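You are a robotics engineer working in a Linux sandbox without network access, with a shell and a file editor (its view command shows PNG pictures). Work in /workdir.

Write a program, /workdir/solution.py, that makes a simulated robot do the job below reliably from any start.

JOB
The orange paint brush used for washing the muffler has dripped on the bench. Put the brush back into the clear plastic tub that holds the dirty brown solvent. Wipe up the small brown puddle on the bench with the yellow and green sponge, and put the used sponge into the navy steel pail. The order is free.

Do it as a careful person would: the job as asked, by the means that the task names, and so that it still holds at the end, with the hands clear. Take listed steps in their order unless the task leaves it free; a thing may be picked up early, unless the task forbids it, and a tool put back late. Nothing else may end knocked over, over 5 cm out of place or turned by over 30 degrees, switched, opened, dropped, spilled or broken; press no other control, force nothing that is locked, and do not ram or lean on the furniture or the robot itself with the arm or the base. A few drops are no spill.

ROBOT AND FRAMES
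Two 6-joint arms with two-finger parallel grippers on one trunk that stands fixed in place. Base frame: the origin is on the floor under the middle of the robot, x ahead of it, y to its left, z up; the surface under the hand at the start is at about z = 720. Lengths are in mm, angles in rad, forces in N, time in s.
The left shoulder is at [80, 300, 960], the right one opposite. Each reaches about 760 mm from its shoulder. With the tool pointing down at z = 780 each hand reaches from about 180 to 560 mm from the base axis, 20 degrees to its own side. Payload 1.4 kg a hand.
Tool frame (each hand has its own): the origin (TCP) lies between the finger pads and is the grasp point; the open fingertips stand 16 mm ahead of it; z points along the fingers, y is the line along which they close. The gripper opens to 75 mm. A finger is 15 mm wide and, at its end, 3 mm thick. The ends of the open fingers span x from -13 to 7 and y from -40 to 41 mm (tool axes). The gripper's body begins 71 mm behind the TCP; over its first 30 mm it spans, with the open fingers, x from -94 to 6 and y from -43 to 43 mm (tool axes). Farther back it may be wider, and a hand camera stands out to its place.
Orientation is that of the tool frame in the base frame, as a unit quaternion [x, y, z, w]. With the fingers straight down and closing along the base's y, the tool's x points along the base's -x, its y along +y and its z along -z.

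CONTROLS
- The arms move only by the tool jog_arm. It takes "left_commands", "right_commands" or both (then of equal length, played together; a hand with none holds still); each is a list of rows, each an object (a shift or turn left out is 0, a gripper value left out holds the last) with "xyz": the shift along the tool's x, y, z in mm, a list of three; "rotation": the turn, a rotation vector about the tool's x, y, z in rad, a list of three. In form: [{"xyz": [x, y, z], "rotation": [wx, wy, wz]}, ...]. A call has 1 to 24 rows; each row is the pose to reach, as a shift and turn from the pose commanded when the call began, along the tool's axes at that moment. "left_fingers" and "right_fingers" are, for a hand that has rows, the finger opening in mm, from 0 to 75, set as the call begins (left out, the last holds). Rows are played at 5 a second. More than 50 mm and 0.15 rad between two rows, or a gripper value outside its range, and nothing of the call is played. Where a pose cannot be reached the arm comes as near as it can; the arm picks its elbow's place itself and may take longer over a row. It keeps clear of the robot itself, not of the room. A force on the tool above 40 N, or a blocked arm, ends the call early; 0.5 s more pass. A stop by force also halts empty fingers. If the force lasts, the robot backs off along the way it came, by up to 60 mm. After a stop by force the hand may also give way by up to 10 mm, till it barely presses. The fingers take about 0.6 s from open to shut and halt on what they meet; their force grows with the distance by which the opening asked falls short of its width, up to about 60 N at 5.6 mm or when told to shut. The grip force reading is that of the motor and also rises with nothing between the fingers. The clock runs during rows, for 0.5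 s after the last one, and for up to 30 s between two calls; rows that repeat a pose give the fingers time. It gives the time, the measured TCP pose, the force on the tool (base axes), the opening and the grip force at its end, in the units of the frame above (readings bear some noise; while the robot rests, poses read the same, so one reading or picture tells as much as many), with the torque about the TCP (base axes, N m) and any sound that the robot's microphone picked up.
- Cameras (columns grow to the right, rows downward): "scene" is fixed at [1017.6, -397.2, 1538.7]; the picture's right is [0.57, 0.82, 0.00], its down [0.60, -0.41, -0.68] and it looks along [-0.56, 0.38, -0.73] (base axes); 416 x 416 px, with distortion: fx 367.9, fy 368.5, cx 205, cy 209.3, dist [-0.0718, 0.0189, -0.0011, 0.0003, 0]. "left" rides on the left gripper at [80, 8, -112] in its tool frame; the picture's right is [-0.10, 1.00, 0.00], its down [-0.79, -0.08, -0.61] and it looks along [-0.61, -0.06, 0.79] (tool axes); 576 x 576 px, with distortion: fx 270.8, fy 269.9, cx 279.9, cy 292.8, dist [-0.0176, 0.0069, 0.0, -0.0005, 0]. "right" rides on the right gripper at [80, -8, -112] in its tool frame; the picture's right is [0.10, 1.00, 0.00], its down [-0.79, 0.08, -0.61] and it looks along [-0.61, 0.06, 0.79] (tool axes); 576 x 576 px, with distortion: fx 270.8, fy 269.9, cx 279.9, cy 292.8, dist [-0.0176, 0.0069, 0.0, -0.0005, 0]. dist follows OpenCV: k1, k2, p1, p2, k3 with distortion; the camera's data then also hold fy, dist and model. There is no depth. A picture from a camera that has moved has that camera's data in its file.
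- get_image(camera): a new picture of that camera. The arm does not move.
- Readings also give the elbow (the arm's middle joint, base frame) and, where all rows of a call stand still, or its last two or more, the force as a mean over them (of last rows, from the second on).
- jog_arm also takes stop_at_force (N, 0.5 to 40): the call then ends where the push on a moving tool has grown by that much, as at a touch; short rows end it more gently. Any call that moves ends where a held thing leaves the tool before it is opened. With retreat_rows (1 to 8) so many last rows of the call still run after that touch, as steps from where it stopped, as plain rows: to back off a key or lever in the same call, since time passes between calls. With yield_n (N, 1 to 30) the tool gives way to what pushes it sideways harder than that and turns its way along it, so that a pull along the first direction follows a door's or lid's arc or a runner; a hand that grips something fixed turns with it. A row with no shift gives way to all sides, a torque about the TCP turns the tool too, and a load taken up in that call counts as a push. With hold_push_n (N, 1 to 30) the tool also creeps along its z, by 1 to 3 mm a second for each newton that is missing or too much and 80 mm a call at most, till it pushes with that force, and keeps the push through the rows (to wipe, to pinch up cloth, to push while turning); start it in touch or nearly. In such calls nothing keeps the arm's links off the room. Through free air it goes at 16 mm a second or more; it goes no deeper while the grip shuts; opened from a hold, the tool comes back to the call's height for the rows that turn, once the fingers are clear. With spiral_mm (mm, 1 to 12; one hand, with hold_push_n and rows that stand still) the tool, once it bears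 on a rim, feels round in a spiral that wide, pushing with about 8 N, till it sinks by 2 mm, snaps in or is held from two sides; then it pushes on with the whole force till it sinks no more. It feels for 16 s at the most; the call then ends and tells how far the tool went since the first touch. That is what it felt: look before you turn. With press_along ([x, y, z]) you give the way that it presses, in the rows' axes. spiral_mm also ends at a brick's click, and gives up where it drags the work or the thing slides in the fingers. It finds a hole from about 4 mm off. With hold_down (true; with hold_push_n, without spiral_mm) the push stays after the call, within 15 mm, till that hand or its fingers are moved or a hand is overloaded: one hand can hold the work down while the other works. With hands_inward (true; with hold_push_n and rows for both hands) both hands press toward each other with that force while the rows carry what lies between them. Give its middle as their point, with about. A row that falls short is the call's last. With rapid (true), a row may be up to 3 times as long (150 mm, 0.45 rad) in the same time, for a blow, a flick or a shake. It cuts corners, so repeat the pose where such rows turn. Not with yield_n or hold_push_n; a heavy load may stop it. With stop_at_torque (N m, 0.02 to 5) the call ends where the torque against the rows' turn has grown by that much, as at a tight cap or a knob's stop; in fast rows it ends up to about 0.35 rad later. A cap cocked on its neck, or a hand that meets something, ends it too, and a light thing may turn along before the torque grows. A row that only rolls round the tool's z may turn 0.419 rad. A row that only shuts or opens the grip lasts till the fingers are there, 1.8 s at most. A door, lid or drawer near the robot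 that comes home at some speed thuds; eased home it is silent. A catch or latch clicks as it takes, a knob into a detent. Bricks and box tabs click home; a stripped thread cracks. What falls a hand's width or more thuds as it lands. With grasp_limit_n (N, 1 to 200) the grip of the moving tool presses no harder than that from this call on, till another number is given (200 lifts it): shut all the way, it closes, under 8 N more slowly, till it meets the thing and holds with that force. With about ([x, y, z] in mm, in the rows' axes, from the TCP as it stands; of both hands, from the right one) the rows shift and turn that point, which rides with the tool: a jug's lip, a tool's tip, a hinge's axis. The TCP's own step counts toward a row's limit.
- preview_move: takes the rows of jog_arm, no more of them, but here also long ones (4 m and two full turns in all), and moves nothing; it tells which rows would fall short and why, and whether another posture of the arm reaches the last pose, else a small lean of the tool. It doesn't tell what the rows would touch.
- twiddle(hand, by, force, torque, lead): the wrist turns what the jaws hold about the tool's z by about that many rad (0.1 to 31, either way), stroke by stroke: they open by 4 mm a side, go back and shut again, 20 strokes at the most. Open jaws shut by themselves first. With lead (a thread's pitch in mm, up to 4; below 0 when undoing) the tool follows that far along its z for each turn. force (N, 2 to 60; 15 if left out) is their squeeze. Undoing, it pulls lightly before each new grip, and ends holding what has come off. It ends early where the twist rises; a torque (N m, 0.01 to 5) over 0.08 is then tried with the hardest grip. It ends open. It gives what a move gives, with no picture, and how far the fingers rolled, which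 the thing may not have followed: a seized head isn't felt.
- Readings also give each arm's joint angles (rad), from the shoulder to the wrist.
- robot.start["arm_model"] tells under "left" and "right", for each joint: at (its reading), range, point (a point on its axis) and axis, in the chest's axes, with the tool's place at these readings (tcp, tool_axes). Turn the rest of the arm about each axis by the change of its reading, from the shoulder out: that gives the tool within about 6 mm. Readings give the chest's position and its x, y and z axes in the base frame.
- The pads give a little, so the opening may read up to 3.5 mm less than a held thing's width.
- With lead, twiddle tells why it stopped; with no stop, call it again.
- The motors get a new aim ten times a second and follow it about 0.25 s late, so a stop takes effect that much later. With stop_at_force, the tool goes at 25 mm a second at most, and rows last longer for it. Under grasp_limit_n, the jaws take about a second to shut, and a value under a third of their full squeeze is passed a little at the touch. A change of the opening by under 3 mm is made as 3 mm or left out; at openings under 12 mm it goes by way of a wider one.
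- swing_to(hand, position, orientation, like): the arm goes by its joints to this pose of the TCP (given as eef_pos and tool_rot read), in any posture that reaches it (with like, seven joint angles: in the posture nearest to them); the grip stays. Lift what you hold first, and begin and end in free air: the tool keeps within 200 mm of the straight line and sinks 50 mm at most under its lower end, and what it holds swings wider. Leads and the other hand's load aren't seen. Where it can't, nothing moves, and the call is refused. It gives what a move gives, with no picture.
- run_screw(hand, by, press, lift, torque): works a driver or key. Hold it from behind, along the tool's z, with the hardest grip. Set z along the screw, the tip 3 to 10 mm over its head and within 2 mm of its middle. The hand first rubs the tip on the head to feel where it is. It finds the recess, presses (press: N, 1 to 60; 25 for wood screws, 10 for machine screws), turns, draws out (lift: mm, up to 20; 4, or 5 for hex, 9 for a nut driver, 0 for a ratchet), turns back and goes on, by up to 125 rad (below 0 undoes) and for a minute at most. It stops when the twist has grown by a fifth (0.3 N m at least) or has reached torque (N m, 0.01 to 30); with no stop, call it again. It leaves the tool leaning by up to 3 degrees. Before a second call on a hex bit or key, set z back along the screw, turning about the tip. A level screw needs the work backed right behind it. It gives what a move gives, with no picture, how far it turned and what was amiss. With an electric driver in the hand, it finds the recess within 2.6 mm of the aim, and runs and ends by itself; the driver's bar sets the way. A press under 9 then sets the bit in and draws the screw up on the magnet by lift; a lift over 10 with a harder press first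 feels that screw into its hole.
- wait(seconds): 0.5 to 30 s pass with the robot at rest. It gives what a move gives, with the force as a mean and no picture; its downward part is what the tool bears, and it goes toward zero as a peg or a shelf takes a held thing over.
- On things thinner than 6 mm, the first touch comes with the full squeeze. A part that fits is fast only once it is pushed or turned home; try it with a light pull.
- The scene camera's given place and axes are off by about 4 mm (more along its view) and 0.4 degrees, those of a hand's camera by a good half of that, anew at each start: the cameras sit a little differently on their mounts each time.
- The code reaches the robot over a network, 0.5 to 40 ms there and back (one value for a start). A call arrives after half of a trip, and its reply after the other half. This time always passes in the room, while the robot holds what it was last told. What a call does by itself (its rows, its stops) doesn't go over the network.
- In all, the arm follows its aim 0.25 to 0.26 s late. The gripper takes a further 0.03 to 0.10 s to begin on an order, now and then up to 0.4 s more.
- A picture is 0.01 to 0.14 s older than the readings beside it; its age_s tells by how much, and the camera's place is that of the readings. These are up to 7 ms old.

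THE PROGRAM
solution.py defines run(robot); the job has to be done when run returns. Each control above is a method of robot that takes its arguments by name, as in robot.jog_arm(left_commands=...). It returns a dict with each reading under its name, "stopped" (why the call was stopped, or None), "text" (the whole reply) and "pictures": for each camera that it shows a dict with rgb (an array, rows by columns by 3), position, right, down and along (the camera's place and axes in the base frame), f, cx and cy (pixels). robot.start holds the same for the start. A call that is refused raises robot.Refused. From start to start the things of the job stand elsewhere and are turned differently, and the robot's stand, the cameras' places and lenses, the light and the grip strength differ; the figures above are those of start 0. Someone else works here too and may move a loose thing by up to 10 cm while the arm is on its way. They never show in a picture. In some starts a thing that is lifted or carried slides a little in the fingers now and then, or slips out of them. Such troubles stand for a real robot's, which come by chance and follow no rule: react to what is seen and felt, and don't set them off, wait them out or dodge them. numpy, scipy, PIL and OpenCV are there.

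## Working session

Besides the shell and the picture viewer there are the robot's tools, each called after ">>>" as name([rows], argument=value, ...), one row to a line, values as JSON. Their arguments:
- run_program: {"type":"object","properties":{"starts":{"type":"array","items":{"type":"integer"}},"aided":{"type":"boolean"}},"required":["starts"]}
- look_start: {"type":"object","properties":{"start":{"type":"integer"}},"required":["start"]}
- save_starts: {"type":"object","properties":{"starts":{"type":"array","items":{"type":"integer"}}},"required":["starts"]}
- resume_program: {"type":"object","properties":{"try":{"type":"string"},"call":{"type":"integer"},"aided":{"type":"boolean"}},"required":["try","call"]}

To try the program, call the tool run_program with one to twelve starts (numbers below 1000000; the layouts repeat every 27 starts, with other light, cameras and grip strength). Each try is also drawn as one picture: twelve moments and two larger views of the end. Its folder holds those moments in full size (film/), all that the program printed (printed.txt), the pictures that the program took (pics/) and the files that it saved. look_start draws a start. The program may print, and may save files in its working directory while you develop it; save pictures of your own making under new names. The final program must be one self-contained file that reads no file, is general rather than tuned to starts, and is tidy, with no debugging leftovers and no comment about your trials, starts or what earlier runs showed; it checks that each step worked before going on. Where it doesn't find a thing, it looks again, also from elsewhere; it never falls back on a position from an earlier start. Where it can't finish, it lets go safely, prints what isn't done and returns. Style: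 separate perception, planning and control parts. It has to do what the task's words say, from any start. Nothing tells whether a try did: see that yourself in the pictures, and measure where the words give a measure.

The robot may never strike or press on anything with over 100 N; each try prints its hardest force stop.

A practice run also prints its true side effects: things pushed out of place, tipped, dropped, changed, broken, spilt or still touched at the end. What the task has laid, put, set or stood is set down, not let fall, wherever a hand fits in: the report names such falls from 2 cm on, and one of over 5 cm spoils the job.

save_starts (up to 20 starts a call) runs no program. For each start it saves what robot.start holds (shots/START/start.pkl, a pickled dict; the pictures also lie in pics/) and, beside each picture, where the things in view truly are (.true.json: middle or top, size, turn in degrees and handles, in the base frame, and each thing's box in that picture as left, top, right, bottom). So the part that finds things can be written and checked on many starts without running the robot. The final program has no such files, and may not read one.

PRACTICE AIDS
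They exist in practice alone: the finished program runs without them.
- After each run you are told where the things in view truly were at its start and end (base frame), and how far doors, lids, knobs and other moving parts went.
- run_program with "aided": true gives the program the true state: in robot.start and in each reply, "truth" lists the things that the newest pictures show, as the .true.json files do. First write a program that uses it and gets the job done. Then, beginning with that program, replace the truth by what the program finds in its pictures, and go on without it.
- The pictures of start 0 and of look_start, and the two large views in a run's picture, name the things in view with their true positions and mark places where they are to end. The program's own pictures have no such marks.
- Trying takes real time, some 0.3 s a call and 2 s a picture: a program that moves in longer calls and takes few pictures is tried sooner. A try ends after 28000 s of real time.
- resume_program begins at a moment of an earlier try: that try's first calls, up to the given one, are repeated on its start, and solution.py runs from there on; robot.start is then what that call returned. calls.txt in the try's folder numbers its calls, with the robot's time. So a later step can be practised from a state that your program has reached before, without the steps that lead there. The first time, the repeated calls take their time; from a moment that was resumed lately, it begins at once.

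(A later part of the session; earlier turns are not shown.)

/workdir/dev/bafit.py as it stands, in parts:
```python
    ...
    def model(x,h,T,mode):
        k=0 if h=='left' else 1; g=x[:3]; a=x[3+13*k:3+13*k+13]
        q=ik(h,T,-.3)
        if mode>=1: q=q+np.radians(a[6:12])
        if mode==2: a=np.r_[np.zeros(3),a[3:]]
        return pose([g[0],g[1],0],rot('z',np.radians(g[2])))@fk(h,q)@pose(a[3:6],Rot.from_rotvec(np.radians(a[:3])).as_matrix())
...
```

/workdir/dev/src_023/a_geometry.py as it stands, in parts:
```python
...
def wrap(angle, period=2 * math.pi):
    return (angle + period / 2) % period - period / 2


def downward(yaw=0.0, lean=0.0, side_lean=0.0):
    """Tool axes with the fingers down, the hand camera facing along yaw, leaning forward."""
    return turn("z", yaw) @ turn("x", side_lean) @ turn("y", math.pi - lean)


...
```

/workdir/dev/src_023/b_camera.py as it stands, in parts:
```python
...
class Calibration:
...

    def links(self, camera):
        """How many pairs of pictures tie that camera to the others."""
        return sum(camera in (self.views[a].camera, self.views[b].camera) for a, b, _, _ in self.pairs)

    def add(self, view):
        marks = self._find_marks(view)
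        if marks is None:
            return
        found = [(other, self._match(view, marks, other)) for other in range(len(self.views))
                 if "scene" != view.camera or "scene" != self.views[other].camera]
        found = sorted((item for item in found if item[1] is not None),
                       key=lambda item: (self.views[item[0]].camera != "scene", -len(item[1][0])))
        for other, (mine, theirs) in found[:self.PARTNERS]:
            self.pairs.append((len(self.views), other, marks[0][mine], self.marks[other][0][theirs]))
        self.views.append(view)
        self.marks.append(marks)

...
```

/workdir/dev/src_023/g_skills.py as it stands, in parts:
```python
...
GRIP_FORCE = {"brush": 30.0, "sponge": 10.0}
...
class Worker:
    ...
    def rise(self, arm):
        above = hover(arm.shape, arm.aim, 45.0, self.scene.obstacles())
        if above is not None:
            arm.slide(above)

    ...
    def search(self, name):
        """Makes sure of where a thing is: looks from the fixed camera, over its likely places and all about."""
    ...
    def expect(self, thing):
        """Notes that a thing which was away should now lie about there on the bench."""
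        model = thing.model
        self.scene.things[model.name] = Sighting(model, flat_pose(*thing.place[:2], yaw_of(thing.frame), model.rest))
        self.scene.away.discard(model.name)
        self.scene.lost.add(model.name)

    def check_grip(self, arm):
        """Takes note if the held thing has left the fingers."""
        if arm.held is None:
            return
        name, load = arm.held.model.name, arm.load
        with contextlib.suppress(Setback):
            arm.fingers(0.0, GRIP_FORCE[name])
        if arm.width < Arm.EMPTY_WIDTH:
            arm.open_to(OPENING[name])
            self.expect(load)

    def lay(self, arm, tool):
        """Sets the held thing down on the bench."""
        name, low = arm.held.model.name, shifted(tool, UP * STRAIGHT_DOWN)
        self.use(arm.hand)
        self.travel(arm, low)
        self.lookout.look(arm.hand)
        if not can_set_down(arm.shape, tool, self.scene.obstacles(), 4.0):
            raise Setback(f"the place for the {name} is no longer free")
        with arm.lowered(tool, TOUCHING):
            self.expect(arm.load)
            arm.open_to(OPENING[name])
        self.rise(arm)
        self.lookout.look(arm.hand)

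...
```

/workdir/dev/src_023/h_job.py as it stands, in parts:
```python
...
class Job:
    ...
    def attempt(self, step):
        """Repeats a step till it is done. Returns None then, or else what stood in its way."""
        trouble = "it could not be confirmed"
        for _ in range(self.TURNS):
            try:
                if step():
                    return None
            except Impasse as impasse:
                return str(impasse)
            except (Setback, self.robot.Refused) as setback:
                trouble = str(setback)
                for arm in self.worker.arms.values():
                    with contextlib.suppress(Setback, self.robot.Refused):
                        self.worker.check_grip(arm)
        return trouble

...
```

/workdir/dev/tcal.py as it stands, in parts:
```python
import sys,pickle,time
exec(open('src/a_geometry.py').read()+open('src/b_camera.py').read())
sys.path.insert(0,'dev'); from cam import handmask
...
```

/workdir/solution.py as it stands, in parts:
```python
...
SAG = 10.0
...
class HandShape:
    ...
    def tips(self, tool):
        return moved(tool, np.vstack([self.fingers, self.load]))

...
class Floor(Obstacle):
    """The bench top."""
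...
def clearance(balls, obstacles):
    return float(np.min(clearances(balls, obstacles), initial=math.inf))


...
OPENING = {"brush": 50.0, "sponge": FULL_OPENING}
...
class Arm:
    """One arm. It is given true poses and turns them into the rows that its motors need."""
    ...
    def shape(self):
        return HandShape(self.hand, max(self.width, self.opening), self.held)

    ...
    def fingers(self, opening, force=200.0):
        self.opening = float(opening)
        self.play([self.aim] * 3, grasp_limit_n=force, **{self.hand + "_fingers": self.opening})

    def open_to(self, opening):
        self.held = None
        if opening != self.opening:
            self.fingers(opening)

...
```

```bash
cd /workdir && OMP_NUM_THREADS=1 python3 dev/tspare.py 118 123 | sed 's/brush.*| h/h/'; cat src/c_things.py
```

```text
118 10 hinf drag l26/24 L40 sponge l24/21 L19 c6.7 cov 1.00 ['l23/20', 'l12/3', 'l11/8'] | pull r30/20 push r92/88 lay l74/71 r25/23 low r16/16 f5
123 15 h4.7 sponge l23/20 L28 c6.5 cov 1.00 ['l30/27', 'l15/13'] | pull r32/22 push r94/90 lay l94/90 r29/27 low r16/16 f6
# ======================================================================================
# Perception: finding the things by their colours and outlines
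# ======================================================================================

class Colours:
    """How much redder, bluer and lighter than the bench each pixel is, on a log scale."""

    def __init__(self, view):
        levels = np.log(blur(view.rgb, 0.7) + 6.0)
        middle = Sheet((370.0, 800.0, -350.0, 270.0), 8.0).points(BENCH)
        seen = view.sees(middle)
        bench = view.sample(levels, middle)[seen] if seen.sum() > 200 else levels[view.open > 0]
        plain = np.median(bench - bench[:, 1:2], axis=0)
        near_plain = np.abs(bench - bench[:, 1:2] - plain).sum(axis=1) < 0.15
        levels = levels - np.median(bench[near_plain] if near_plain.any() else bench, axis=0)
        self.red, self.blue = levels[..., 0] - levels[..., 1], levels[..., 2] - levels[..., 1]
        self.light = levels.mean(axis=2)


def filled(mask, gap):
    """The mask with narrow gaps and all holes closed."""
    mask = cv2.morphologyEx(mask.astype(np.uint8), cv2.MORPH_CLOSE, np.ones((gap, gap), np.uint8))
    outlines = cv2.findContours(mask, cv2.RETR_EXTERNAL, cv2.CHAIN_APPROX_SIMPLE)[0]
    return cv2.drawContours(np.zeros_like(mask), [line for line in outlines if cv2.contourArea(line) > 12], -1, 1, -1)


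def hull_outline(corners, eye, count=72):
    """Points along the outline that a convex body shows to an eye."""
    along = corners.mean(axis=0) - eye
    across = np.linalg.svd(along[None])[2][1:]
    flat = (corners - eye) @ across.T / np.maximum((corners - eye) @ along, 1.0)[:, None]
    order = cv2.convexHull((flat * 1e5).astype(np.float32), returnPoints=False).ravel()
    order = np.r_[order, order[0]]
    run = np.r_[0, np.cumsum(np.linalg.norm(np.diff(flat[order], axis=0), axis=1))]
    spots = np.linspace(0, run[-1], count, endpoint=False)
    return np.array([np.interp(spots, run, corners[order, axis]) for axis in range(3)]).T


def rounded_box(length, width, low, high, corner):
    x, y = length / 2, width / 2
    ring = [(sx * a, sy * b) for sx in (1, -1) for sy in (1, -1) for a, b in ((x, y - corner), (x - corner, y))]
    return np.array([(a, b, z) for a, b in ring for z in (low, high)])


class Model:
    """A thing's look. Its frame's origin rests at the height rest; turns are the ways that its patch may lie."""

    name, size, corners, rest, turns = "", None, None, BENCH, (0.0, math.pi / 2)
    least_seen = 0.68

    def outline(self, eye):
        return hull_outline(self.corners, eye)

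    @staticmethod
    def edged(mask, colours):
        """The mask on whose edge the outline is to lie."""
        return mask

    def support(self, view, frame, outline):
        """How well the model's colour fills its outline."""
        inner = np.vstack([outline * share + outline.mean(axis=0) * (1 - share) for share in (0.4, 0.8)])
        seen = view.sees(inner)
        filling = view.sample(painted(view, self)[0], inner[None])[0] > 0
        return min(1.0, 0.25 + (np.sum(filling & seen) + 0.5) / (np.sum(seen) + 1.0))


class Sponge(Model):
    name = "sponge"

    def __init__(self, order=(0, 1, 2)):
        self.size = SPONGE_SIZE[list(order)]
        self.rest = BENCH + self.size[2] / 2
        self.corners = rounded_box(*self.size[:2], -self.size[2] / 2, self.size[2] / 2, 2.0)

    @staticmethod
    def paint(colours):
        green = (colours.red < -0.13) & (colours.blue < -0.08)
        yellow = (colours.red < 0.3) & (colours.blue < -0.3) & (colours.light > -0.2)
        return filled(green | yellow, 3)


class Tub(Model):
    """The clear tub shows by as much of the solvent as is seen through its opening."""

    name, size, least_seen = "tub", TUB_SIZE, 0.55
    SURFACE, MOUTH = np.array([74.0, 43.0]), np.array([81.0, 49.5])
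    corners = rounded_box(*2 * SURFACE, SOLVENT_LEVEL - 1.0, SOLVENT_LEVEL, 2.0)

    @staticmethod
    def paint(colours):
        brown = blur(1.5 * colours.red - 2.0 * colours.blue - 0.6 * colours.light, 0.8) > 0.6
        return filled(brown & (colours.blue < -0.08) & (colours.red < 0.42) & (colours.red > -0.05)
                      & (colours.light < -0.1), 5)

    def outline(self, eye):
        parts = []
        levels = (self.SURFACE, SOLVENT_LEVEL), (self.MOUTH, TUB_SIZE[2] - 2.0)
        for (halves, height), (other, other_height) in (levels, levels[::-1]):
            ring = hull_outline(rounded_box(*2 * halves, height, height, 2.0), np.array([0.0, 0.0, 1000.0]))
            crossing = ring + (eye - ring) * (other_height - height) / max(eye[2] - height, 1.0)
            parts.append(ring[np.all(np.abs(crossing[:, :2]) < other, axis=1)])
        return np.vstack(parts)


class Pail(Model):
    """The navy pail is placed by its yellow rim."""

    name, size, turns = "pail", np.array([2 * PAIL_RADIUS, 2 * PAIL_RADIUS, PAIL_HEIGHT]), (0.0,)
    least_seen = 0.33
    RING = np.array([(math.cos(angle), math.sin(angle), 0.0) for angle in np.arange(60) * math.pi / 30])
    corners = np.vstack([RING * PAIL_RADIUS, RING * PAIL_RADIUS + UP * PAIL_HEIGHT])

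    @staticmethod
    def paint(colours):
        red, blue = blur(colours.red, 1.0), blur(colours.blue, 1.0)
        navy = (blue > 0.15) & (np.abs(red) < 0.2) & (colours.light < -0.3) | (colours.light < -1.25) & (blue > 0.03)
        return filled(cv2.morphologyEx(navy.astype(np.uint8), cv2.MORPH_OPEN, np.ones((3, 3), np.uint8)), 11)

    @staticmethod
    def edged(mask, colours):
        rim = (colours.blue < -0.1) & (colours.red > -0.02) & (colours.red < 0.35) & (colours.light > -0.5)
        return rim.astype(np.uint8) & cv2.dilate(mask, np.ones((25, 25), np.uint8))

    def outline(self, eye):
        middle = self.RING * (PAIL_RADIUS + 0.6) + UP * (PAIL_HEIGHT - 1.3)
        across = np.cross(np.cross(UP, self.RING), middle - eye)
        across *= RIM_BEAD / np.linalg.norm(across, axis=1)[:, None]
        return np.vstack([middle + across, middle - across])


class Brush(Model):
    """The brush shows by its orange handle. Its x axis points to the bristles."""

    name, size, rest, turns = "brush", BRUSH_SIZE, BENCH + BRUSH_SIZE[2] / 2, (0.0, math.pi)
    STATIONS = np.linspace(-92.0, 18.0, 28)
    HALF_WIDTHS = np.interp(STATIONS, (-94, -86, -72, -58, -40, -20, -5, 2, 10, 18),
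                            (2.5, 7.5, 11.0, 11.5, 10.0, 7.3, 7.0, 9.0, 13.5, 14.5))
    corners = box_corners((-94, -11, -4), (20, 11, 4))

    @staticmethod
    def paint(colours):
        return filled((colours.red > 0.3) & (colours.blue < -0.12) & (colours.light > 0.0), 3)

    def outline(self, eye):
        normal = np.array([-eye[2], eye[1]])
        halves = np.c_[self.HALF_WIDTHS, np.minimum(self.HALF_WIDTHS, 5.5)]
        edge = halves ** 2 * normal / np.linalg.norm(halves * normal, axis=1)[:, None]
        ends = [(x, share * width, 0.0) for x, width in ((-94.0, 1.5), (20.5, 8.0)) for share in np.linspace(-1, 1, 6)]
        return np.vstack([np.c_[self.STATIONS, edge], np.c_[self.STATIONS, -edge], ends])

    def support(self, view, frame, outline):
        """The pale ferrule and bristles must lie at the handle's broad end."""
        head = apply(frame, [(x, y, 3.0) for x in range(28, 70, 6) for y in (-6, 0, 6)])
        seen = view.sees(head)
        pale = view.sample(colours_of(view).light, head[None])[0] > 0.15
        return super().support(view, frame, outline) * (0.6 + 0.4 * (np.sum(pale & seen) + 0.7) / (np.sum(seen) + 1.0))


MODELS = {"pail": [Pail()], "tub": [Tub()], "brush": [Brush()],
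          "sponge": [Sponge(), Sponge((0, 2, 1)), Sponge((1, 2, 0))]}
STAINED = 0.07
ON_BENCH = np.array([60.0, 60.0, 0.01, 1e-4, 1e-4, 1.0])
ANYHOW = np.array([60.0, 60.0, 30.0, 0.05, 0.3, 1.0])
IN_HAND = np.array([12.0, 3.0, 3.0, 0.03, 0.25, 0.06])


class Sighting:
    """Where a thing was seen: agree is the share of its visible outline that fits, seen the share in view."""

    def __init__(self, model, frame, agree=1.0, seen=1.0, error=3.0):
        self.model, self.frame, self.agree, self.seen, self.error = model, frame, agree, seen, error

    @property
    def place(self):
        return self.frame[:3, 3]

    @property
    def size(self):
        return self.model.size

    @property
    def merit(self):
        return self.agree * self.seen ** 0.3

    @property
    def sound(self):
        return self.agree > 0.76 and self.seen > self.model.least_seen and self.error < 9.0

    @property
    def firm(self):
        """Whether the sighting is good enough to overrule an earlier one."""
        return self.error < 5.0 or self.agree > 0.95

    @property
    def on_bench(self):
        return abs(self.place[2] - self.model.rest) < 8.0

    @property
    def corners(self):
        """The corners of the whole thing."""
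        if self.model.name == "pail":
            return apply(self.frame, Pail.corners)
        lift = UP * self.size[2] / 2 if self.model.name == "tub" else 0.0
        return apply(self.frame, box_corners(-self.size / 2, self.size / 2) + lift)

    def turn_to(self, other):
        """The least rotation vector that brings the thing's length in line with the other sighting."""
        here, there = self.frame[:3, 0], other.frame[:3, 0]
        if self.model.name == "pail":
            return np.zeros(3)
        if self.model.name != "brush" and here @ there < 0:
            there = -there
        axis = np.cross(here, there)
        return axis * math.atan2(np.linalg.norm(axis), here @ there) / (np.linalg.norm(axis) + 1e-12)

    def apart(self, other):
        """The greatest distance by which the two sightings differ."""
        return float(np.linalg.norm(self.place - other.place) + np.linalg.norm(self.turn_to(other)) * self.size[0] / 2)

    def motion_to(self, other):
        """The motion that takes the thing from this sighting to the other."""
        return twist(np.r_[other.place, self.turn_to(other)]) @ pose(-self.place)


def colours_of(view):
    if view.colours is None:
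        view.colours = Colours(view)
    return view.colours


def painted(view, model):
    """The model's colour mask in a view, and each pixel's signed distance from the mask's edge."""
    if model.name not in view.masks:
        mask = model.paint(colours_of(view))
        edged = model.edged(mask, view.colours)
        outside, inside = (cv2.distanceTransform(part, cv2.DIST_L2, 5) for part in (1 - edged, edged))
        view.masks[model.name] = mask, blur(np.minimum(np.where(edged, 1.0 - inside, outside), 200.0), 0.6)
    return view.masks[model.name]


def behind_pail(eye, points, pail):
    """Whether the pail's wall stands between the eye and the points."""
    if pail is None:
        return np.zeros(len(points), bool)
    rise = np.clip((BENCH + PAIL_HEIGHT - points[:, 2:]) / np.maximum(eye[2] - points[:, 2:], 1.0), 0, 1)
    start, way = points[:, :2] - pail.place[:2], (eye - points)[:, :2] * rise
    share = np.clip(-np.sum(start * way, axis=1) / (np.sum(way * way, axis=1) + 1e-6), 0, 1)
    nearest = np.linalg.norm(start + way * share[:, None], axis=1)
    within = np.maximum(np.linalg.norm(start, axis=1), np.linalg.norm(start + way, axis=1)) < PAIL_RADIUS - 8.0
    return (nearest < PAIL_RADIUS + 5.0) & ~within


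def fit_outline(model, views, start, spread, pail=None):
    """Moves the model from start, as far as spread allows, till its outline lies on its colour's edge."""
    frame = start
    nudges = np.diag([1.0, 1.0, 1.0, 0.01, 0.01, 0.01])
    for tolerance in (25.0, 20.0, 15.0, 10.0, 7.0, 5.0, 3.5, 2.5, 2.0, 2.0):
        normal, gradient = np.diag(spread ** -2.0), difference(start, frame) * spread ** -2.0
        frames = [frame] + [frame @ twist(nudge) for nudge in nudges]
        fits, shares = [], []
        for view in views:
            local = model.outline(apply(inverse(frame), view.position))
            if len(local) < 20:
                continue
            points = np.array([apply(each, local) for each in frames])
            seen = view.sees(points[0]) & ~behind_pail(view.position, points[0], pail)
            if seen.sum() < 8:
                continue
            pixel = np.linalg.norm(points[0, seen] - view.position, axis=1) / view.focal
            gaps = view.sample(painted(view, model)[1], points[:, seen]) * pixel
            slopes = (gaps[1:] - gaps[0]).T / nudges.diagonal()
            weight = 1 / ((1.5 + 2.5 * pixel) ** 2 * (1 + (gaps[0] / (tolerance + 0.5 * pixel)) ** 2) ** 2)
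            normal = normal + slopes.T @ (slopes * weight[:, None])
            gradient = gradient + slopes.T @ (gaps[0] * weight)
            allowed = 1.5 + 1.2 * pixel + 0.012 * model.size[1]
            fits.append(np.mean(1 / (1 + (gaps[0] / allowed) ** 4)) * model.support(view, frame, points[0]))
            shares.append(seen.mean())
        if not fits:
            return None
        step = -np.linalg.solve(normal, gradient)
        frame = frame @ twist(step / max(1.0, np.linalg.norm(step[:3]) / 25.0, np.linalg.norm(step[3:]) / 0.35))
        if tolerance == 5.0 and max(fits) < 0.25:
            return None
    error = math.sqrt(np.trace(np.linalg.inv(normal)[:3, :3])) + 0.8 * min(
        float(view.footprint(frame[:3, 3])) for view in views)
    return Sighting(model, frame, float(np.average(fits, weights=shares)), max(shares), error)


def guesses(model, view, lift=0.0):
    """First poses for the model: one for each patch of its colour and each way that it may be turned."""
    count, labels, facts, _ = cv2.connectedComponentsWithStats(painted(view, model)[0] * view.open)
    middle = model.corners.mean(axis=0)
    patches = []
    for label in np.argsort(-facts[1:, cv2.CC_STAT_AREA])[:10] + 1:
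        pixels = np.argwhere(labels == label)[:, ::-1]
        points = view.land(view.rays(pixels[::len(pixels) // 300 + 1]), model.rest + middle[2] + lift)[:, :2]
        centre = np.median(points, axis=0)
        if not (WORK_AREA[0] - 50 < centre[0] < WORK_AREA[1] and WORK_AREA[2] - 50 < centre[1] < WORK_AREA[3]):
            continue
        centre = points[np.linalg.norm(points - centre, axis=1) < 250.0].mean(axis=0)
        expected = view.project(model.corners - middle + np.r_[centre, model.rest + middle[2] + lift])
        share = len(pixels) / (cv2.contourArea(cv2.convexHull(expected.astype(np.float32))) + 1.0)
        if 0.2 < share < 3.0:
            _, sides, angle = cv2.minAreaRect(points.astype(np.float32))
            patches.append((centre, math.radians(angle) + (math.pi / 2 if sides[0] < sides[1] else 0.0)))
    return [flat_pose(*centre, yaw + extra, model.rest + lift) @ pose((-middle[0], 0, 0))
            for centre, yaw in patches[:3] for extra in model.turns]


def best_sighting(sightings):
    sound = (each for each in sightings if each is not None and each.sound)
    return max(sound, key=lambda each: each.merit, default=None)


def find_on_bench(name, view, last=None, pail=None):
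    """The thing as it rests on the bench in this view, or None."""
    found = None
    for model in MODELS[name]:
        starts = guesses(model, view)
        if last is not None:
            starts.append(flat_pose(*last.place[:2], yaw_of(last.frame), model.rest))
        best = best_sighting(fit_outline(model, [view], start, ON_BENCH, pail) for start in starts)
        if best is not None and (found is None or best.agree > found.agree + 0.1):
            found = best
        if found is not None and found.agree > 0.85:
            break
    return found


def find_near(view, expected, spread, pail=None):
    """The thing close to where it is expected, even if much of it is hidden, or None."""
    found = fit_outline(expected.model, [view], expected.frame, spread, pail)
    if found is not None and found.agree > 0.7 and found.seen > 0.15 and found.error < 9.0:
        return found if np.linalg.norm(found.place - expected.place) < 20.0 else None
    return None


def find_anyhow(name, views, starts=()):
    """The thing in any place and slant, from several views at once, or None."""
    model = MODELS[name][0]
    guessed = [start for view in views[:2] for lift in (0.0, 45.0) for start in guesses(model, view, lift)]
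    return best_sighting(fit_outline(model, views, start, ANYHOW) for start in [*starts, *guessed])


def brush_in_tub(brush, tub):
    """Whether the brush's middle lies within the tub and one of its ends reaches far down into it."""
    handle, middle, bristles = apply(inverse(tub.frame) @ brush.frame, [(-75.0, 0, 0), (0, 0, 0), (75.0, 0, 0)])
    low = min(handle, bristles, key=lambda end: end[2])
    return bool(np.all(np.abs([middle[:2], low[:2]]) < TUB_SIZE[:2] / 2) and low[2] < 40.0)


def sponge_in_pail(view, pail):
    """Whether the sponge's colours show on the pail's floor."""
    sheet = Sheet.around(pail.place, PAIL_RADIUS, 3.0)
    top = BENCH + SPONGE_SIZE[2]
    points = sheet.points(top)
    mouth = points + (view.position - points) * (BENCH + PAIL_HEIGHT - top) / (view.position[2] - top)
    shows = view.sees(points) & (view.sample(painted(view, MODELS["sponge"][0])[0], points) > 0)
    for level in (points, mouth):
        shows &= np.linalg.norm(level[..., :2] - pail.place[:2], axis=-1) < PAIL_RADIUS - 10.0
    return np.sum(shows) * sheet.cell ** 2 > 800.0


def brown_stain(views, sheet, things):
    """How much browner than the bench each cell of the sheet is in most views, and in how many it shows."""
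    points, layers = sheet.points(BENCH), []
    for view in views:
        covered = cv2.dilate(painted(view, MODELS["sponge"][0])[0] * 255, np.ones((7, 7), np.uint8))
        for thing in things:
            cv2.fillConvexPoly(covered, cv2.convexHull(view.project(thing.corners).astype(np.int32)), 255)
        colours = colours_of(view)
        usable = (view.sees(points) & (view.footprint(points) < 4.5) & (view.sample(colours.light, points) < 0.45)
                  & (view.sample(cv2.dilate(covered, np.ones((7, 7), np.uint8)), points) == 0))
        brown = -view.sample(colours.blue, points) * (np.abs(view.sample(colours.red, points) - 0.03) < 0.14)
        layers.append(np.where(usable, masked_blur(brown, usable, 2.0 / sheet.cell), np.nan))
    layers = np.sort(layers, axis=0)
    counts = np.sum(~np.isnan(layers), axis=0)
    middle = np.take_along_axis(layers, np.maximum([(counts - 1) // 2, counts // 2], 0), axis=0)
    return np.nan_to_num(middle.mean(axis=0)), counts


def find_puddle(views, things, bench):
    """Points all over the largest brown patch on the bench, or None."""
    sheet = Sheet(cell=2.0)
    brown, counts = brown_stain(views, sheet, things)
    on_bench = bench.margin(sheet.points(BENCH).reshape(-1, 3)).reshape(brown.shape) > -5.0
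    mask = cv2.morphologyEx(((brown > STAINED) & (counts >= 2) & on_bench).astype(np.uint8),
                            cv2.MORPH_OPEN, np.ones((4, 4), np.uint8))
    count, labels = cv2.connectedComponents(filled(mask, 5))
    patches = [sheet.to_bench(np.argwhere(labels == label)[:, ::-1]) for label in range(1, count)]
    patches = [patch for patch in patches
               if len(patch) * sheet.cell ** 2 > 1200.0 and np.ptp(patch, axis=0).max() < 220.0]
    return max(patches, key=len, default=None)


def puddle_remains(views, things, puddle):
    """Points all over what is left of the puddle, or None if too little of its place is in view."""
    sheet = Sheet.around(puddle.mean(axis=0), 120.0, 2.0)
    brown, counts = brown_stain(views, sheet, things)
    place = np.zeros(brown.shape, np.uint8)
    place[tuple(np.clip(np.round(sheet.to_cells(puddle)).astype(int), 0, len(brown) - 1).T[::-1])] = 1
    if np.mean(counts[place > 0] > 0) < 0.8:
        return None
    stained = (brown > STAINED) & (counts > 0) & (cv2.dilate(place, np.ones((21, 21), np.uint8)) > 0)
    stained = cv2.morphologyEx(stained.astype(np.uint8), cv2.MORPH_OPEN, np.ones((4, 4), np.uint8))
    return sheet.to_bench(np.argwhere(stained)[:, ::-1])


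class BenchOutline:
    """The part of the bench top that the pictures prove: the hull of the marks that lie in its plane."""

    def __init__(self, calibration):
        marks = [np.array([[420.0, 0.0], [440.0, 20.0], [440.0, -20.0]])]
        for a, b, rays_a, rays_b in calibration.pairs:
            first, second = calibration.views[a], calibration.views[b]
            here, there = first.land(rays_a, BENCH)[:, :2], second.land(rays_b, BENCH)[:, :2]
            if np.linalg.norm(first.position - second.position) > 60.0:
                marks.append(here[np.linalg.norm(here - there, axis=1) < 2.5])
        self.sides = ConvexHull(np.vstack(marks)).equations

    def margin(self, points):
        """How far points lie inside the outline."""
        return -np.max(points[:, :2] @ self.sides[:, :2].T + self.sides[:, 2], axis=1)
```

```bash
cd /workdir && grep -n -A14 '>> lay' runs/023_start1000/log.txt | head -40 | cut -c1-260; echo; for d in runs/02[123]_*/; do python3 - "$d" <<'EOF'
import sys,re
d=sys.argv[1]; L=open(d+'log.txt').read().split('\n'); out=[]
for l in L:
    m=re.search(r'^\s+([lr]) t[\d.]+ (\S+) .* F \[([^\]]*)\]',l)
    if m:
        f=[float(x) for x in m.group(3).replace(',',' ').split()]; n=sum(x*x for x in f)**.5
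        if n>24: out.append('%s:%.0f'%(m.group(2).split('>')[0][:6]+'/'+m.group(2).split('>')[-2][:6],n))
print(d[5:],' '.join(out))
EOF
done
```

```text
39:>> lay t39
40-    r t41.9 g>lay>travel>swing n5 R8.4 pos [ 354.6 -166.4  779.8] err [ 1.6 -1.4  1.3] F [-2.0, -2.4, 1.1] w 15.1 g 28.4  
41-  LOOK 13 scene R1.6/1.7 pail [ 597.3 -153.8  720. ] y153 a1.00 s0.98 e4.0 d[-11.7   4.2] | tub [393.1 250.9 720. ] y10 a0.98 s1.00 e6.4 d[-12.9   0.9] | sponge [562.9  47.6 736. ] y91 a0.99 s1.00 e4.8 d[-15.1   5.6]
42-    r t43.7 g>lay>travel>swing n6 R6.6 pos [ 350.9 -134.5  778.5] err [ 0.4 -2.6  1.1] F [-2.7, -1.6, 0.4] w 15.1 g 28.4  
43-  LOOK 14 scene R1.1/1.1 pail [ 597.3 -153.7  720. ] y21 a1.00 s1.00 e3.9 d[-11.7   4.3] | tub [392.8 251.2 720. ] y9 a0.98 s1.00 e6.3 d[-13.2   1.2] | sponge [563.1  47.9 736. ] y91 a1.00 s1.00 e4.7 d[-14.9   5.9]
44-    r t45.5 g>lay>travel>swing n6 R5.9 pos [347.7 -97.9 777.4] err [ 1.3 -1.1  1.8] F [-3.5, -1.9, 0.6] w 15.1 g 27.7  
45-  LOOK 15 scene R1.0/1.1 pail [ 597.4 -153.7  720. ] y9 a1.00 s1.00 e3.9 d[-11.6   4.3] | tub [393.  250.8 720. ] y10 a0.98 s1.00 e6.4 d[-13.    0.8] | sponge [563.   47.5 736. ] y90 a1.00 s1.00 e4.7 d[-15.    5.5]
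46-    r t48.9 g>lay>travel>swing n14 R10.5 pos [322.4   3.4 770.8] err [ 2.4 -0.   2.1] F [0.4, 0.5, -0.4] w 15.1 g 28.1  
47-  LOOK 16 right R1.7/2.1 
48-      held brush [ 8.7  0.6 10.7] pitch -10.7 load [322.2  -4.8 759.3] truth {'centre': [336.0, -9.0, 755.0], 'size': [187.0, 28.0, 12.0], 'yaw': -91.0, 'tilt': 4}
49-    r t50.6 __enter__>lowered>follow>slide n4 R5.7 pos [319.2   3.4 753.7] err [ 1.6 -0.1  4.1] F [0.7, 0.5, 1.1] w 15.1 g 28.5  
50-    r t51.9 __enter__>lowered>follow>slide n4 R4.4 pos [319.5   4.3 743.2] err [ 1.1  0.8 14.6] F [-3.0, -3.6, 8.3] w 15.1 g 28.3  
51-    r t52.8 g>lay>open_to>fingers n3 R2.0 pos [323.4   4.5 740.7] err [0. 0. 0.] F [1.9, 2.3, -1.2] w 36.1 g 0.0 stopped in row 1 (right hand): the force on the tool passed its limit at 40 N (the readings are from after the stop); the commanded pose is now 
52-    r t54.3 __exit__>lowered>nudge>slide n5 R4.3 pos [318.9  -1.5 769.3] err [-4.4 -6.  -9.4] F [0.2, 1.0, -2.2] w 36.1 g 0.0  ['stops so far: 1, the hardest at 40 N']
53-<< lay EXC Setback the right arm stopped: stopped in row 1 (right hand): the force on the tool passed its limit at 40 N (the readings are from after the stop); the commanded pose is now the measured one
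--
210:>> lay t214
211-    l t216.9 g>lay>travel>swing n3 R15.0 pos [401.8 -22.9 859.5] err [ 3.2 -2.1  9.5] F [0.3, -0.1, 0.3] w 35.9 g 11.4  ['stops so far: 2, the hardest at 40 N']
212-  LOOK 62 scene R3.1/3.1 pail [ 600.  -154.3  720. ] y57 a1.00 s1.00 e4.2 d[-9.   3.7]
213-    l t218.3 g>lay>travel>swing n4 R9.6 pos [378.2 -33.9 816.9] err [ 7.8 -2.9  9.5] F [-0.5, 0.5, 0.1] w 35.9 g 11.5  ['stops so far: 2, the hardest at 40 N']
214-  LOOK 63 scene R1.9/2.0 pail [ 600.2 -154.6  720. ] y45 a0.99 s1.00 e4.1 d[-8.8  3.4]
215-    l t219.7 g>lay>travel>swing n4 R9.8 pos [348.9 -39.4 773.2] err [ 8.9 -4.3  6.6] F [-3.7, 7.1, 0.6] w 35.9 g 11.8  ['stops so far: 2, the hardest at 40 N']
216-  LOOK 64 left R2.0/2.8 
217-      held sponge [ 5.4 -0.  -0.1] pitch -14.0 load [349.  -34.  774.5] truth {'centre': [363.0, -34.0, 771.0]}
218-    l t222.0 __enter__>lowered>follow>slide n5 R18.2 pos [341.6 -33.1 746.2] err [ 9.6 -2.2  3.1] F [2.1, -3.3, 0.2] w 35.9 g 11.8  ['stops so far: 2, the hardest at 40 N']
219-    l t223.1 __enter__>lowered>follow>slide n3 R8.8 pos [344.2 -37.3 738.7] err [12.2 -4.3 11.2] F [-4.9, 7.3, 3.1] w 35.9 g 11.7  ['stops so far: 2, the hardest at 40 N']
220-    l t224.4 g>lay>open_to>fingers n3 R8.5 pos [344.  -37.4 738.2] err [12.  -4.4 10.7] F [-3.6, 6.2, 2.1] w 74.8 g 0.0  ['stops so far: 2, the hardest at 40 N']
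221-    l t226.1 __exit__>lowered>nudge>slide n6 R8.3 pos [340.  -33.6 773.4] err [ 8.  -0.6 -3.3] F [3.6, -4.7, -2.4] w 74.8 g 0.1  ['stops so far: 2, the hardest at 40 N']
222-    l t227.4 g>lay>rise>slide n4 R3.7 pos [337.2 -31.2 816. ] err [ 5.2  1.8 -5.7] F [0.7, -0.1, -1.8] w 74.8 g 0.2  ['stops so far: 2, the hardest at 40 N']
223-  LOOK 65 left R2.1/3.0 sponge [349.4 -28.6 736. ] y-87 a0.78 s1.00 e2.0 d[-9.6  3.4]
224-<< bin_sponge False

021_start136/ 
021_start138/ 
021_start140/ 
021_start142/ 
021_start144/ 
021_start147/ 
021_start148/ 
021_start151/ 
021_start156/ 
022_start135/ 
022_start137/ 
022_start141/ 
022_start143/ 
022_start149/ 
022_start152/ 
022_start153/ 
022_start154/ 
022_start155/ 
023_start1000/ fetch_/take:34
023_start159/ 
023_start160/ 
023_start161/ 
023_start2001/ 
023_start3002/ 
023_start40003/ 
023_start500004/ 
023_start600005/ 
```

```bash
cd /workdir && python3 - <<'EOF'
import glob,re,collections
R=collections.defaultdict(list)
for d in sorted(glob.glob('runs/02[0123]_*/')):
    L=open(d+'log.txt').read().split('\n'); cur=''; last=None; held=''
    for i,l in enumerate(L):
        if l.startswith('>> '):
            cur=' '.join(l.split()[1:-1])
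            if cur.startswith('take'): held=cur.split()[1]
            if cur=='lay': cur+=' '+held
        if '__enter__>lowered>follow' in l and '__enter__>lowered>follow' not in L[i+1]:
            e=[float(x) for x in re.search(r'err \[([^\]]*)\]',l).group(1).split()]
            f=[float(x) for x in re.search(r' F \[([^\]]*)\]',l).group(1).split(',')]
            z=float(re.search(r'pos \[([^\]]*)\]',l).group(1).split()[2])
            R[cur].append((e[2],f[2],z))
for k,v in R.items():
    v.sort(); print(k,len(v),' '.join('%.0f/%.0f'%x[:2] for x in v))
EOF
```

```text
take brush 65 1/2 4/2 4/4 4/2 5/3 6/4 6/4 6/2 7/1 7/1 7/4 7/4 7/5 7/4 7/4 7/3 7/6 7/5 8/4 8/4 8/4 8/3 8/3 8/4 8/7 8/5 9/2 9/4 9/4 9/2 9/3 10/3 10/4 10/4 10/5 10/3 10/3 10/4 10/2 10/3 10/2 10/4 10/5 11/4 11/4 11/3 11/3 11/4 11/4 12/5 12/3 12/3 12/4 12/4 12/4 12/5 13/3 13/5 13/4 14/4 14/4 14/8 15/6 16/4 18/5
lay brush 22 5/4 7/4 9/2 9/4 9/3 10/4 10/4 10/6 11/4 11/4 12/3 12/4 12/7 12/4 12/5 12/4 13/4 13/5 13/5 13/5 14/4 15/8
lean_brush 33 2/2 3/1 3/2 3/0 3/2 3/0 4/1 4/2 4/4 4/2 4/3 4/1 4/1 5/2 5/1 5/2 5/1 6/1 6/2 6/3 6/1 6/2 7/2 7/2 7/2 7/2 7/2 7/2 8/3 9/2 9/3 9/4 12/4
drag_sponge 5 28/6 30/6 33/6 35/6 35/7
take sponge 67 -2/-1 -0/2 1/0 1/2 1/2 2/1 2/1 3/2 3/3 3/2 3/1 4/1 4/1 4/1 4/2 5/1 5/2 5/2 5/2 5/1 5/1 6/1 6/2 6/2 6/2 6/3 6/2 6/0 6/2 6/2 6/2 6/1 6/2 6/1 6/2 6/2 6/2 6/1 6/1 6/1 6/1 6/2 7/2 7/2 7/2 7/2 7/2 7/1 7/2 7/1 8/1 8/2 8/2 8/3 9/2 9/3 9/2 9/2 9/0 9/1 9/2 9/2 9/2 10/1 10/2 11/2 20/4
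wipe 98 8/2 8/4 11/4 11/5 12/4 12/6 12/5 12/4 12/4 12/5 13/3 13/5 13/5 13/4 13/5 13/6 13/2 13/6 14/5 14/4 14/6 14/4 14/5 14/2 14/2 14/5 14/7 14/9 15/3 15/5 15/4 15/5 15/6 15/5 15/6 15/6 15/5 15/6 15/4 15/6 16/4 16/4 16/7 16/4 16/5 16/4 16/5 16/6 16/6 17/6 17/5 17/4 17/6 17/7 18/4 18/6 18/4 18/5 18/5 18/4 18/6 18/6 18/4 18/4 18/5 18/5 18/4 18/4 18/5 18/5 18/6 18/2 18/6 18/4 18/5 18/5 18/6 19/6 19/5 19/4 19/4 19/5 19/5 20/4 20/4 20/5 20/6 20/4 20/5 20/3 20/4 20/7 20/6 21/5 21/4 21/4 22/4 22/6
lay sponge 33 4/2 5/2 5/3 6/2 7/3 8/2 8/3 9/2 9/3 10/4 10/3 10/4 10/4 11/4 11/6 11/4 11/3 11/3 11/4 12/4 12/4 12/6 12/5 13/4 13/5 13/5 14/3 14/4 15/4 16/4 16/4 16/6 17/5
move_pail 58 -12/-0 -5/-0 -5/1 -3/3 -2/-1 -2/2 -2/-0 -2/3 0/2 1/2 1/2 1/1 1/3 1/3 2/3 2/2 2/2 2/3 2/3 2/4 2/3 2/2 2/2 3/2 3/3 3/1 3/3 3/3 3/2 3/3 3/3 3/2 3/3 3/3 3/3 3/3 4/2 4/2 4/2 4/3 5/1 6/1 6/2 6/2 6/1 6/1 7/2 8/2 8/1 9/2 10/1 10/2 10/2 10/2 11/2 11/1 11/2 20/1
```

```bash
cd /workdir && python3 - <<'EOF'
p='src/g_skills.py'; s=open(p).read()
old=s[s.index('    def check_grip'):s.index('    def lay(')]
new='''    def recover(self, arm):
        """Takes note if the held thing has left the fingers, and lifts a hand that has stopped close to the bench."""
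        if arm.held is not None:
            name, load = arm.held.model.name, arm.load
            with contextlib.suppress(Setback):
                arm.fingers(0.0, GRIP_FORCE[name])
            if arm.width < Arm.EMPTY_WIDTH:
                arm.open_to(OPENING[name])
                self.expect(load)
        if clearance(arm.shape.tips(arm.pose), [Floor()]) < 2 * SAG:
            self.rise(arm)

'''
s=s.replace(old,new); open(p,'w').write(s)
p='src/h_job.py'; s=open(p).read(); s=s.replace('self.worker.check_grip(arm)','self.worker.recover(arm)'); open(p,'w').write(s)
p='src/c_things.py'; s=open(p).read(); s=s.replace('count, labels, facts, _ = cv2.connectedComponentsWithStats(painted','_, labels, facts, _ = cv2.connectedComponentsWithStats(painted'); open(p,'w').write(s)
EOF
cat > dev/unused.py <<'EOF'
import ast,sys,re,collections
src=open(sys.argv[1]).read(); T=ast.parse(src)
loads=collections.Counter()
for n in ast.walk(T):
    if isinstance(n,ast.Name) and isinstance(n.ctx,ast.Load): loads[n.id]+=1
    if isinstance(n,ast.Attribute) and isinstance(n.ctx,ast.Load): loads[n.attr]+=1
for n in ast.walk(T):
    if isinstance(n,(ast.FunctionDef,ast.ClassDef)) and not loads[n.name] and not n.name.startswith('__'): print('unused def',n.name)
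    if isinstance(n,ast.Attribute) and isinstance(n.ctx,ast.Store) and not loads[n.attr]: print('unused attr',n.attr)
    if isinstance(n,ast.Name) and isinstance(n.ctx,ast.Store) and not loads[n.id] and n.id!='_': print('unused name',n.id)
    if isinstance(n,(ast.Import,ast.ImportFrom)):
        for a in n.names:
            if not loads[(a.asname or a.name).split('.')[0]]: print('unused import',a.name)
    if isinstance(n,ast.FunctionDef):
        l={m.id for m in ast.walk(n) if isinstance(m,ast.Name) and isinstance(m.ctx,ast.Load)}
        for m in ast.walk(n):
            if isinstance(m,ast.Name) and isinstance(m.ctx,ast.Store) and m.id not in l and m.id!='_': print('unused local',n.name,m.id)
        for a in n.args.args:
            if a.arg not in l and a.arg not in('self','cls'): print('unused arg',n.name,a.arg)
print('long',[i+1 for i,l in enumerate(src.split('\n')) if len(l)>120], 'lines',src.count('\n'))
EOF
./build.sh a-h && python3 dev/unused.py solution.py
```

```text
unused def wrap
unused arg edged colours
unused arg support frame
long [] lines 2174
```

```bash
cd /workdir && grep -n '\.links\|wrap(' src/*.py dev/dbg.py; python3 - <<'EOF'
import ast,collections
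src=open('/workdir/solution.py').read(); T=ast.parse(src)
attrs=collections.Counter(n.attr for n in ast.walk(T) if isinstance(n,ast.Attribute) and isinstance(n.ctx,ast.Load))
names=collections.Counter(n.id for n in ast.walk(T) if isinstance(n,ast.Name) and isinstance(n.ctx,ast.Load))
for c in T.body:
    if isinstance(c,ast.ClassDef):
        for m in c.body:
            if isinstance(m,ast.FunctionDef) and not attrs[m.name] and not m.name.startswith('__'): print('method',c.name,m.name)
EOF
```

```text
src/a_geometry.py:95:def wrap(angle, period=2 * math.pi):
method Calibration links
```

```bash
cd /workdir && python3 - <<'EOF'
p='src/a_geometry.py'; s=open(p).read(); a=s.index('def wrap('); b=s.index('def downward'); open(p,'w').write(s[:a]+s[b:])
p='src/b_camera.py'; s=open(p).read(); a=s.index('    def links('); b=s.index('    def add('); open(p,'w').write(s[:a]+s[b:])
EOF
./build.sh a-h && python3 dev/unused.py solution.py && ./build.sh a-h dev/dbg.py && python3 -c "import solution"; python3 -c "
for l in (1,2,8,9,10,15,19,4,18): print(l, 27*100+l)"
```

```text
unused arg edged colours
unused arg support frame
long [] lines 2166
1 2701
2 2702
8 2708
9 2709
10 2710
15 2715
19 2719
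4 2704
18 2718
```

>>> run_program(starts=[2701,2702,2708,2709,2710,2715,2719,2704,2718], aided=true)

```text
start 2701: the program ran to its end; ended at 298 s after 222 calls; force stops 0; side effects: none; picture: runs/025_start2701/film.png
truly, at the start (base frame, mm): orange paint brush middle [363.0, -188.0, 726.0], turned 158.0 degrees; clear plastic tub middle [406.0, 250.0, 749.0], turned -82.0 degrees; sponge middle [578.0, 42.0, 736.0]; navy steel pail middle [609.0, -158.0, 795.0], turned 126.0 degrees; chrome heat shield middle [675.0, 235.0, 728.0], turned -76.0 degrees; exhaust paint lid middle [675.0, 105.0, 722.0], turned -90.0 degrees; steel parts tray middle [810.0, 245.0, 734.0], turned -88.0 degrees
truly, at the end (base frame, mm): orange paint brush middle [428.0, 252.0, 761.0], turned -172.0 degrees; clear plastic tub middle [406.0, 250.0, 749.0], turned -82.0 degrees; sponge middle [593.0, -122.0, 740.0]; navy steel pail middle [607.0, -155.0, 795.0], turned 132.0 degrees; chrome heat shield middle [675.0, 235.0, 728.0], turned -76.0 degrees
t298 real1475 pics78

start 2702: the program ran to its end; ended at 279 s after 186 calls; force stops 0; side effects: none; picture: runs/025_start2702/film.png
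truly, at the start (base frame, mm): orange paint brush middle [411.0, -172.0, 726.0], turned -146.0 degrees; clear plastic tub middle [526.0, 257.0, 749.0], turned 26.0 degrees; sponge middle [654.0, -6.0, 736.0]; navy steel pail middle [627.0, -194.0, 795.0], turned -4.0 degrees; chrome heat shield middle [725.0, 235.0, 728.0], turned -76.0 degrees; exhaust paint lid middle [725.0, 105.0, 722.0], turned -90.0 degrees
truly, at the end (base frame, mm): orange paint brush middle [535.0, 235.0, 761.0], turned 106.0 degrees; clear plastic tub middle [526.0, 257.0, 749.0], turned 26.0 degrees; sponge middle [609.0, -161.0, 740.0]; navy steel pail middle [621.0, -196.0, 795.0], turned 0.0 degrees
t279 real1418 pics60

start 2708: the program ran to its end; ended at 322 s after 234 calls; force stops 0; side effects: none; picture: runs/025_start2708/film.png
truly, at the start (base frame, mm): orange paint brush middle [390.0, -185.0, 726.0], turned 122.0 degrees; clear plastic tub middle [414.0, 203.0, 749.0], turned -144.0 degrees; sponge middle [591.0, 74.0, 736.0]; navy steel pail middle [588.0, -176.0, 795.0], turned 77.0 degrees; chrome heat shield middle [725.0, 235.0, 728.0], turned -76.0 degrees; exhaust paint lid middle [725.0, 105.0, 722.0], turned -90.0 degrees
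truly, at the end (base frame, mm): orange paint brush middle [403.0, 223.0, 760.0], turned -55.0 degrees; clear plastic tub middle [410.0, 207.0, 749.0], turned -147.0 degrees; sponge middle [576.0, -177.0, 740.0]; navy steel pail middle [594.0, -171.0, 795.0], turned 79.0 degrees
t322 real1705 pics79

start 2709: the program ran to its end; ended at 307 s after 231 calls; force stops 0; side effects: none; picture: runs/025_start2709/film.png
truly, at the start (base frame, mm): orange paint brush middle [371.0, -296.0, 726.0], turned 116.0 degrees; clear plastic tub middle [406.0, 208.0, 749.0], turned 22.0 degrees; sponge middle [614.0, 64.0, 736.0]; navy steel pail middle [590.0, -191.0, 795.0], turned 63.0 degrees; chrome heat shield middle [725.0, 235.0, 728.0], turned -76.0 degrees; exhaust paint lid middle [725.0, 105.0, 722.0], turned -90.0 degrees
truly, at the end (base frame, mm): orange paint brush middle [400.0, 224.0, 760.0], turned -68.0 degrees; clear plastic tub middle [406.0, 208.0, 749.0], turned 22.0 degrees; sponge middle [572.0, -179.0, 740.0]; navy steel pail middle [589.0, -197.0, 795.0], turned 67.0 degrees
t307 real1619 pics78

start 2710: the program ran to its end; ended at 189 s after 116 calls; force stops 0; side effects: sponge was laid on the spill, not wiped over it; picture: runs/025_start2710/film.png
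truly, at the start (base frame, mm): orange paint brush middle [471.0, -209.0, 726.0], turned -19.0 degrees; clear plastic tub middle [487.0, 195.0, 749.0], turned 14.0 degrees; sponge middle [669.0, 197.0, 736.0]; navy steel pail middle [740.0, -135.0, 795.0], turned 163.0 degrees; chrome heat shield middle [775.0, 235.0, 728.0], turned -76.0 degrees
truly, at the end (base frame, mm): orange paint brush middle [487.0, 212.0, 759.0], turned -77.0 degrees; clear plastic tub middle [487.0, 195.0, 749.0], turned 14.0 degrees; sponge middle [575.0, 233.0, 736.0]; navy steel pail middle [733.0, -131.0, 795.0], turned 160.0 degrees
Not done: the puddle is not wiped up (there is no way to work on the sponge).
Not done: the sponge is not in the pail (there is no way to work on the sponge).
t188 real687 pics37 ['there is no way to work on the sponge', 'there is no way to work on the sponge', 'there is no way to work on the sponge', 'there is no way to work on the sponge', 'there is no way to work on the sponge', 'there is no way to work on the sponge', 'there is no way to work on the sponge', 'there is no way to work on the sponge', 'there is no way to work on the sponge', 'there is no way to work on the sponge', 'there is no way to work on the sponge', 'there is no way to work on the sponge', 'there is no way to work on the sponge', 'there is no way to work on the sponge', 'there is no way to work on the sponge', 'the right hand has met something on its way down', 'there is no way to work on the sponge', 'there is no way to work on the sponge', 'there is no way to work on the sponge', 'there is no way to work on the sponge', 'there is no way to work on the sponge', 'there is no way to work on the sponge', 'there is no way to work on the sponge', 'there is no way to work on the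 sponge', 'there is no way to work on the sponge', 'there is no way to work on the sponge', 'there is no way to work on the sponge', 'there is no way to work on the sponge', 'there is no way to work on the sponge', 'there is no way to work on the sponge']

start 2715: the program ran to its end; ended at 299 s after 211 calls; force stops 0; side effects: none; picture: runs/025_start2715/film.png
truly, at the start (base frame, mm): orange paint brush middle [472.0, -306.0, 726.0], turned 148.0 degrees; clear plastic tub middle [475.0, 232.0, 749.0], turned 143.0 degrees; sponge middle [623.0, 127.0, 736.0]; navy steel pail middle [729.0, -107.0, 795.0], turned 29.0 degrees; chrome heat shield middle [775.0, 235.0, 728.0], turned -76.0 degrees
truly, at the end (base frame, mm): orange paint brush middle [460.0, 212.0, 762.0], turned 53.0 degrees; clear plastic tub middle [475.0, 232.0, 749.0], turned 143.0 degrees; sponge middle [688.0, -108.0, 740.0]; navy steel pail middle [718.0, -104.0, 795.0], turned 27.0 degrees
t299 real1616 pics67

start 2719: the program ran to its end; ended at 252 s after 178 calls; force stops 0; side effects: none; picture: runs/025_start2719/film.png
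truly, at the start (base frame, mm): orange paint brush middle [392.0, -150.0, 726.0], turned 37.0 degrees; clear plastic tub middle [428.0, 193.0, 749.0], turned 84.0 degrees; sponge middle [627.0, 71.0, 736.0]; navy steel pail middle [653.0, -173.0, 795.0], turned 61.0 degrees; chrome heat shield middle [725.0, 235.0, 728.0], turned -76.0 degrees; exhaust paint lid middle [725.0, 105.0, 722.0], turned -90.0 degrees
truly, at the end (base frame, mm): orange paint brush middle [404.0, 194.0, 761.0], turned -5.0 degrees; clear plastic tub middle [428.0, 193.0, 749.0], turned 84.0 degrees; sponge middle [633.0, -180.0, 740.0]; navy steel pail middle [649.0, -172.0, 795.0], turned 68.0 degrees
t252 real1290 pics56

start 2704: the program ran to its end; ended at 579 s after 350 calls; force stops 0; side effects: sponge was dropped, not set down; sponge was let fall 13 cm into its place; picture: runs/025_start2704/film.png
truly, at the start (base frame, mm): orange paint brush middle [463.0, -213.0, 726.0], turned 127.0 degrees; clear plastic tub middle [511.0, 185.0, 749.0], turned 110.0 degrees; sponge middle [685.0, 56.0, 736.0]; navy steel pail middle [785.0, -157.0, 795.0], turned 175.0 degrees; chrome heat shield middle [775.0, 235.0, 728.0], turned -76.0 degrees
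truly, at the end (base frame, mm): orange paint brush middle [488.0, 172.0, 762.0], turned 20.0 degrees; clear plastic tub middle [511.0, 185.0, 749.0], turned 110.0 degrees; sponge middle [804.0, -201.0, 772.0]; navy steel pail middle [771.0, -162.0, 795.0], turned 178.0 degrees
t579 real2765 pics100

start 2718: the program ran to its end; ended at 275 s after 177 calls; force stops 0; side effects: none; picture: runs/025_start2718/film.png
truly, at the start (base frame, mm): orange paint brush middle [395.0, -214.0, 726.0], turned -47.0 degrees; clear plastic tub middle [400.0, 287.0, 749.0], turned 139.0 degrees; sponge middle [578.0, 111.0, 736.0]; navy steel pail middle [672.0, -157.0, 795.0], turned 90.0 degrees; chrome heat shield middle [675.0, 285.0, 728.0], turned -76.0 degrees; exhaust paint lid middle [675.0, 155.0, 722.0], turned -90.0 degrees; copper exhaust gasket middle [750.0, 100.0, 722.0], turned -90.0 degrees; steel parts tray middle [810.0, 295.0, 734.0], turned -88.0 degrees
truly, at the end (base frame, mm): orange paint brush middle [386.0, 270.0, 761.0], turned 48.0 degrees; clear plastic tub middle [400.0, 287.0, 749.0], turned 139.0 degrees; sponge middle [653.0, -162.0, 740.0]; navy steel pail middle [669.0, -158.0, 795.0], turned 91.0 degrees; chrome heat shield middle [675.0, 285.0, 728.0], turned -76.0 degrees; exhaust paint lid middle [675.0, 155.0, 722.0], turned -90.0 degrees
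t275 real1301 pics55 ['the left arm stopped: stopped in row 3 (left hand): the held thing lef']
```

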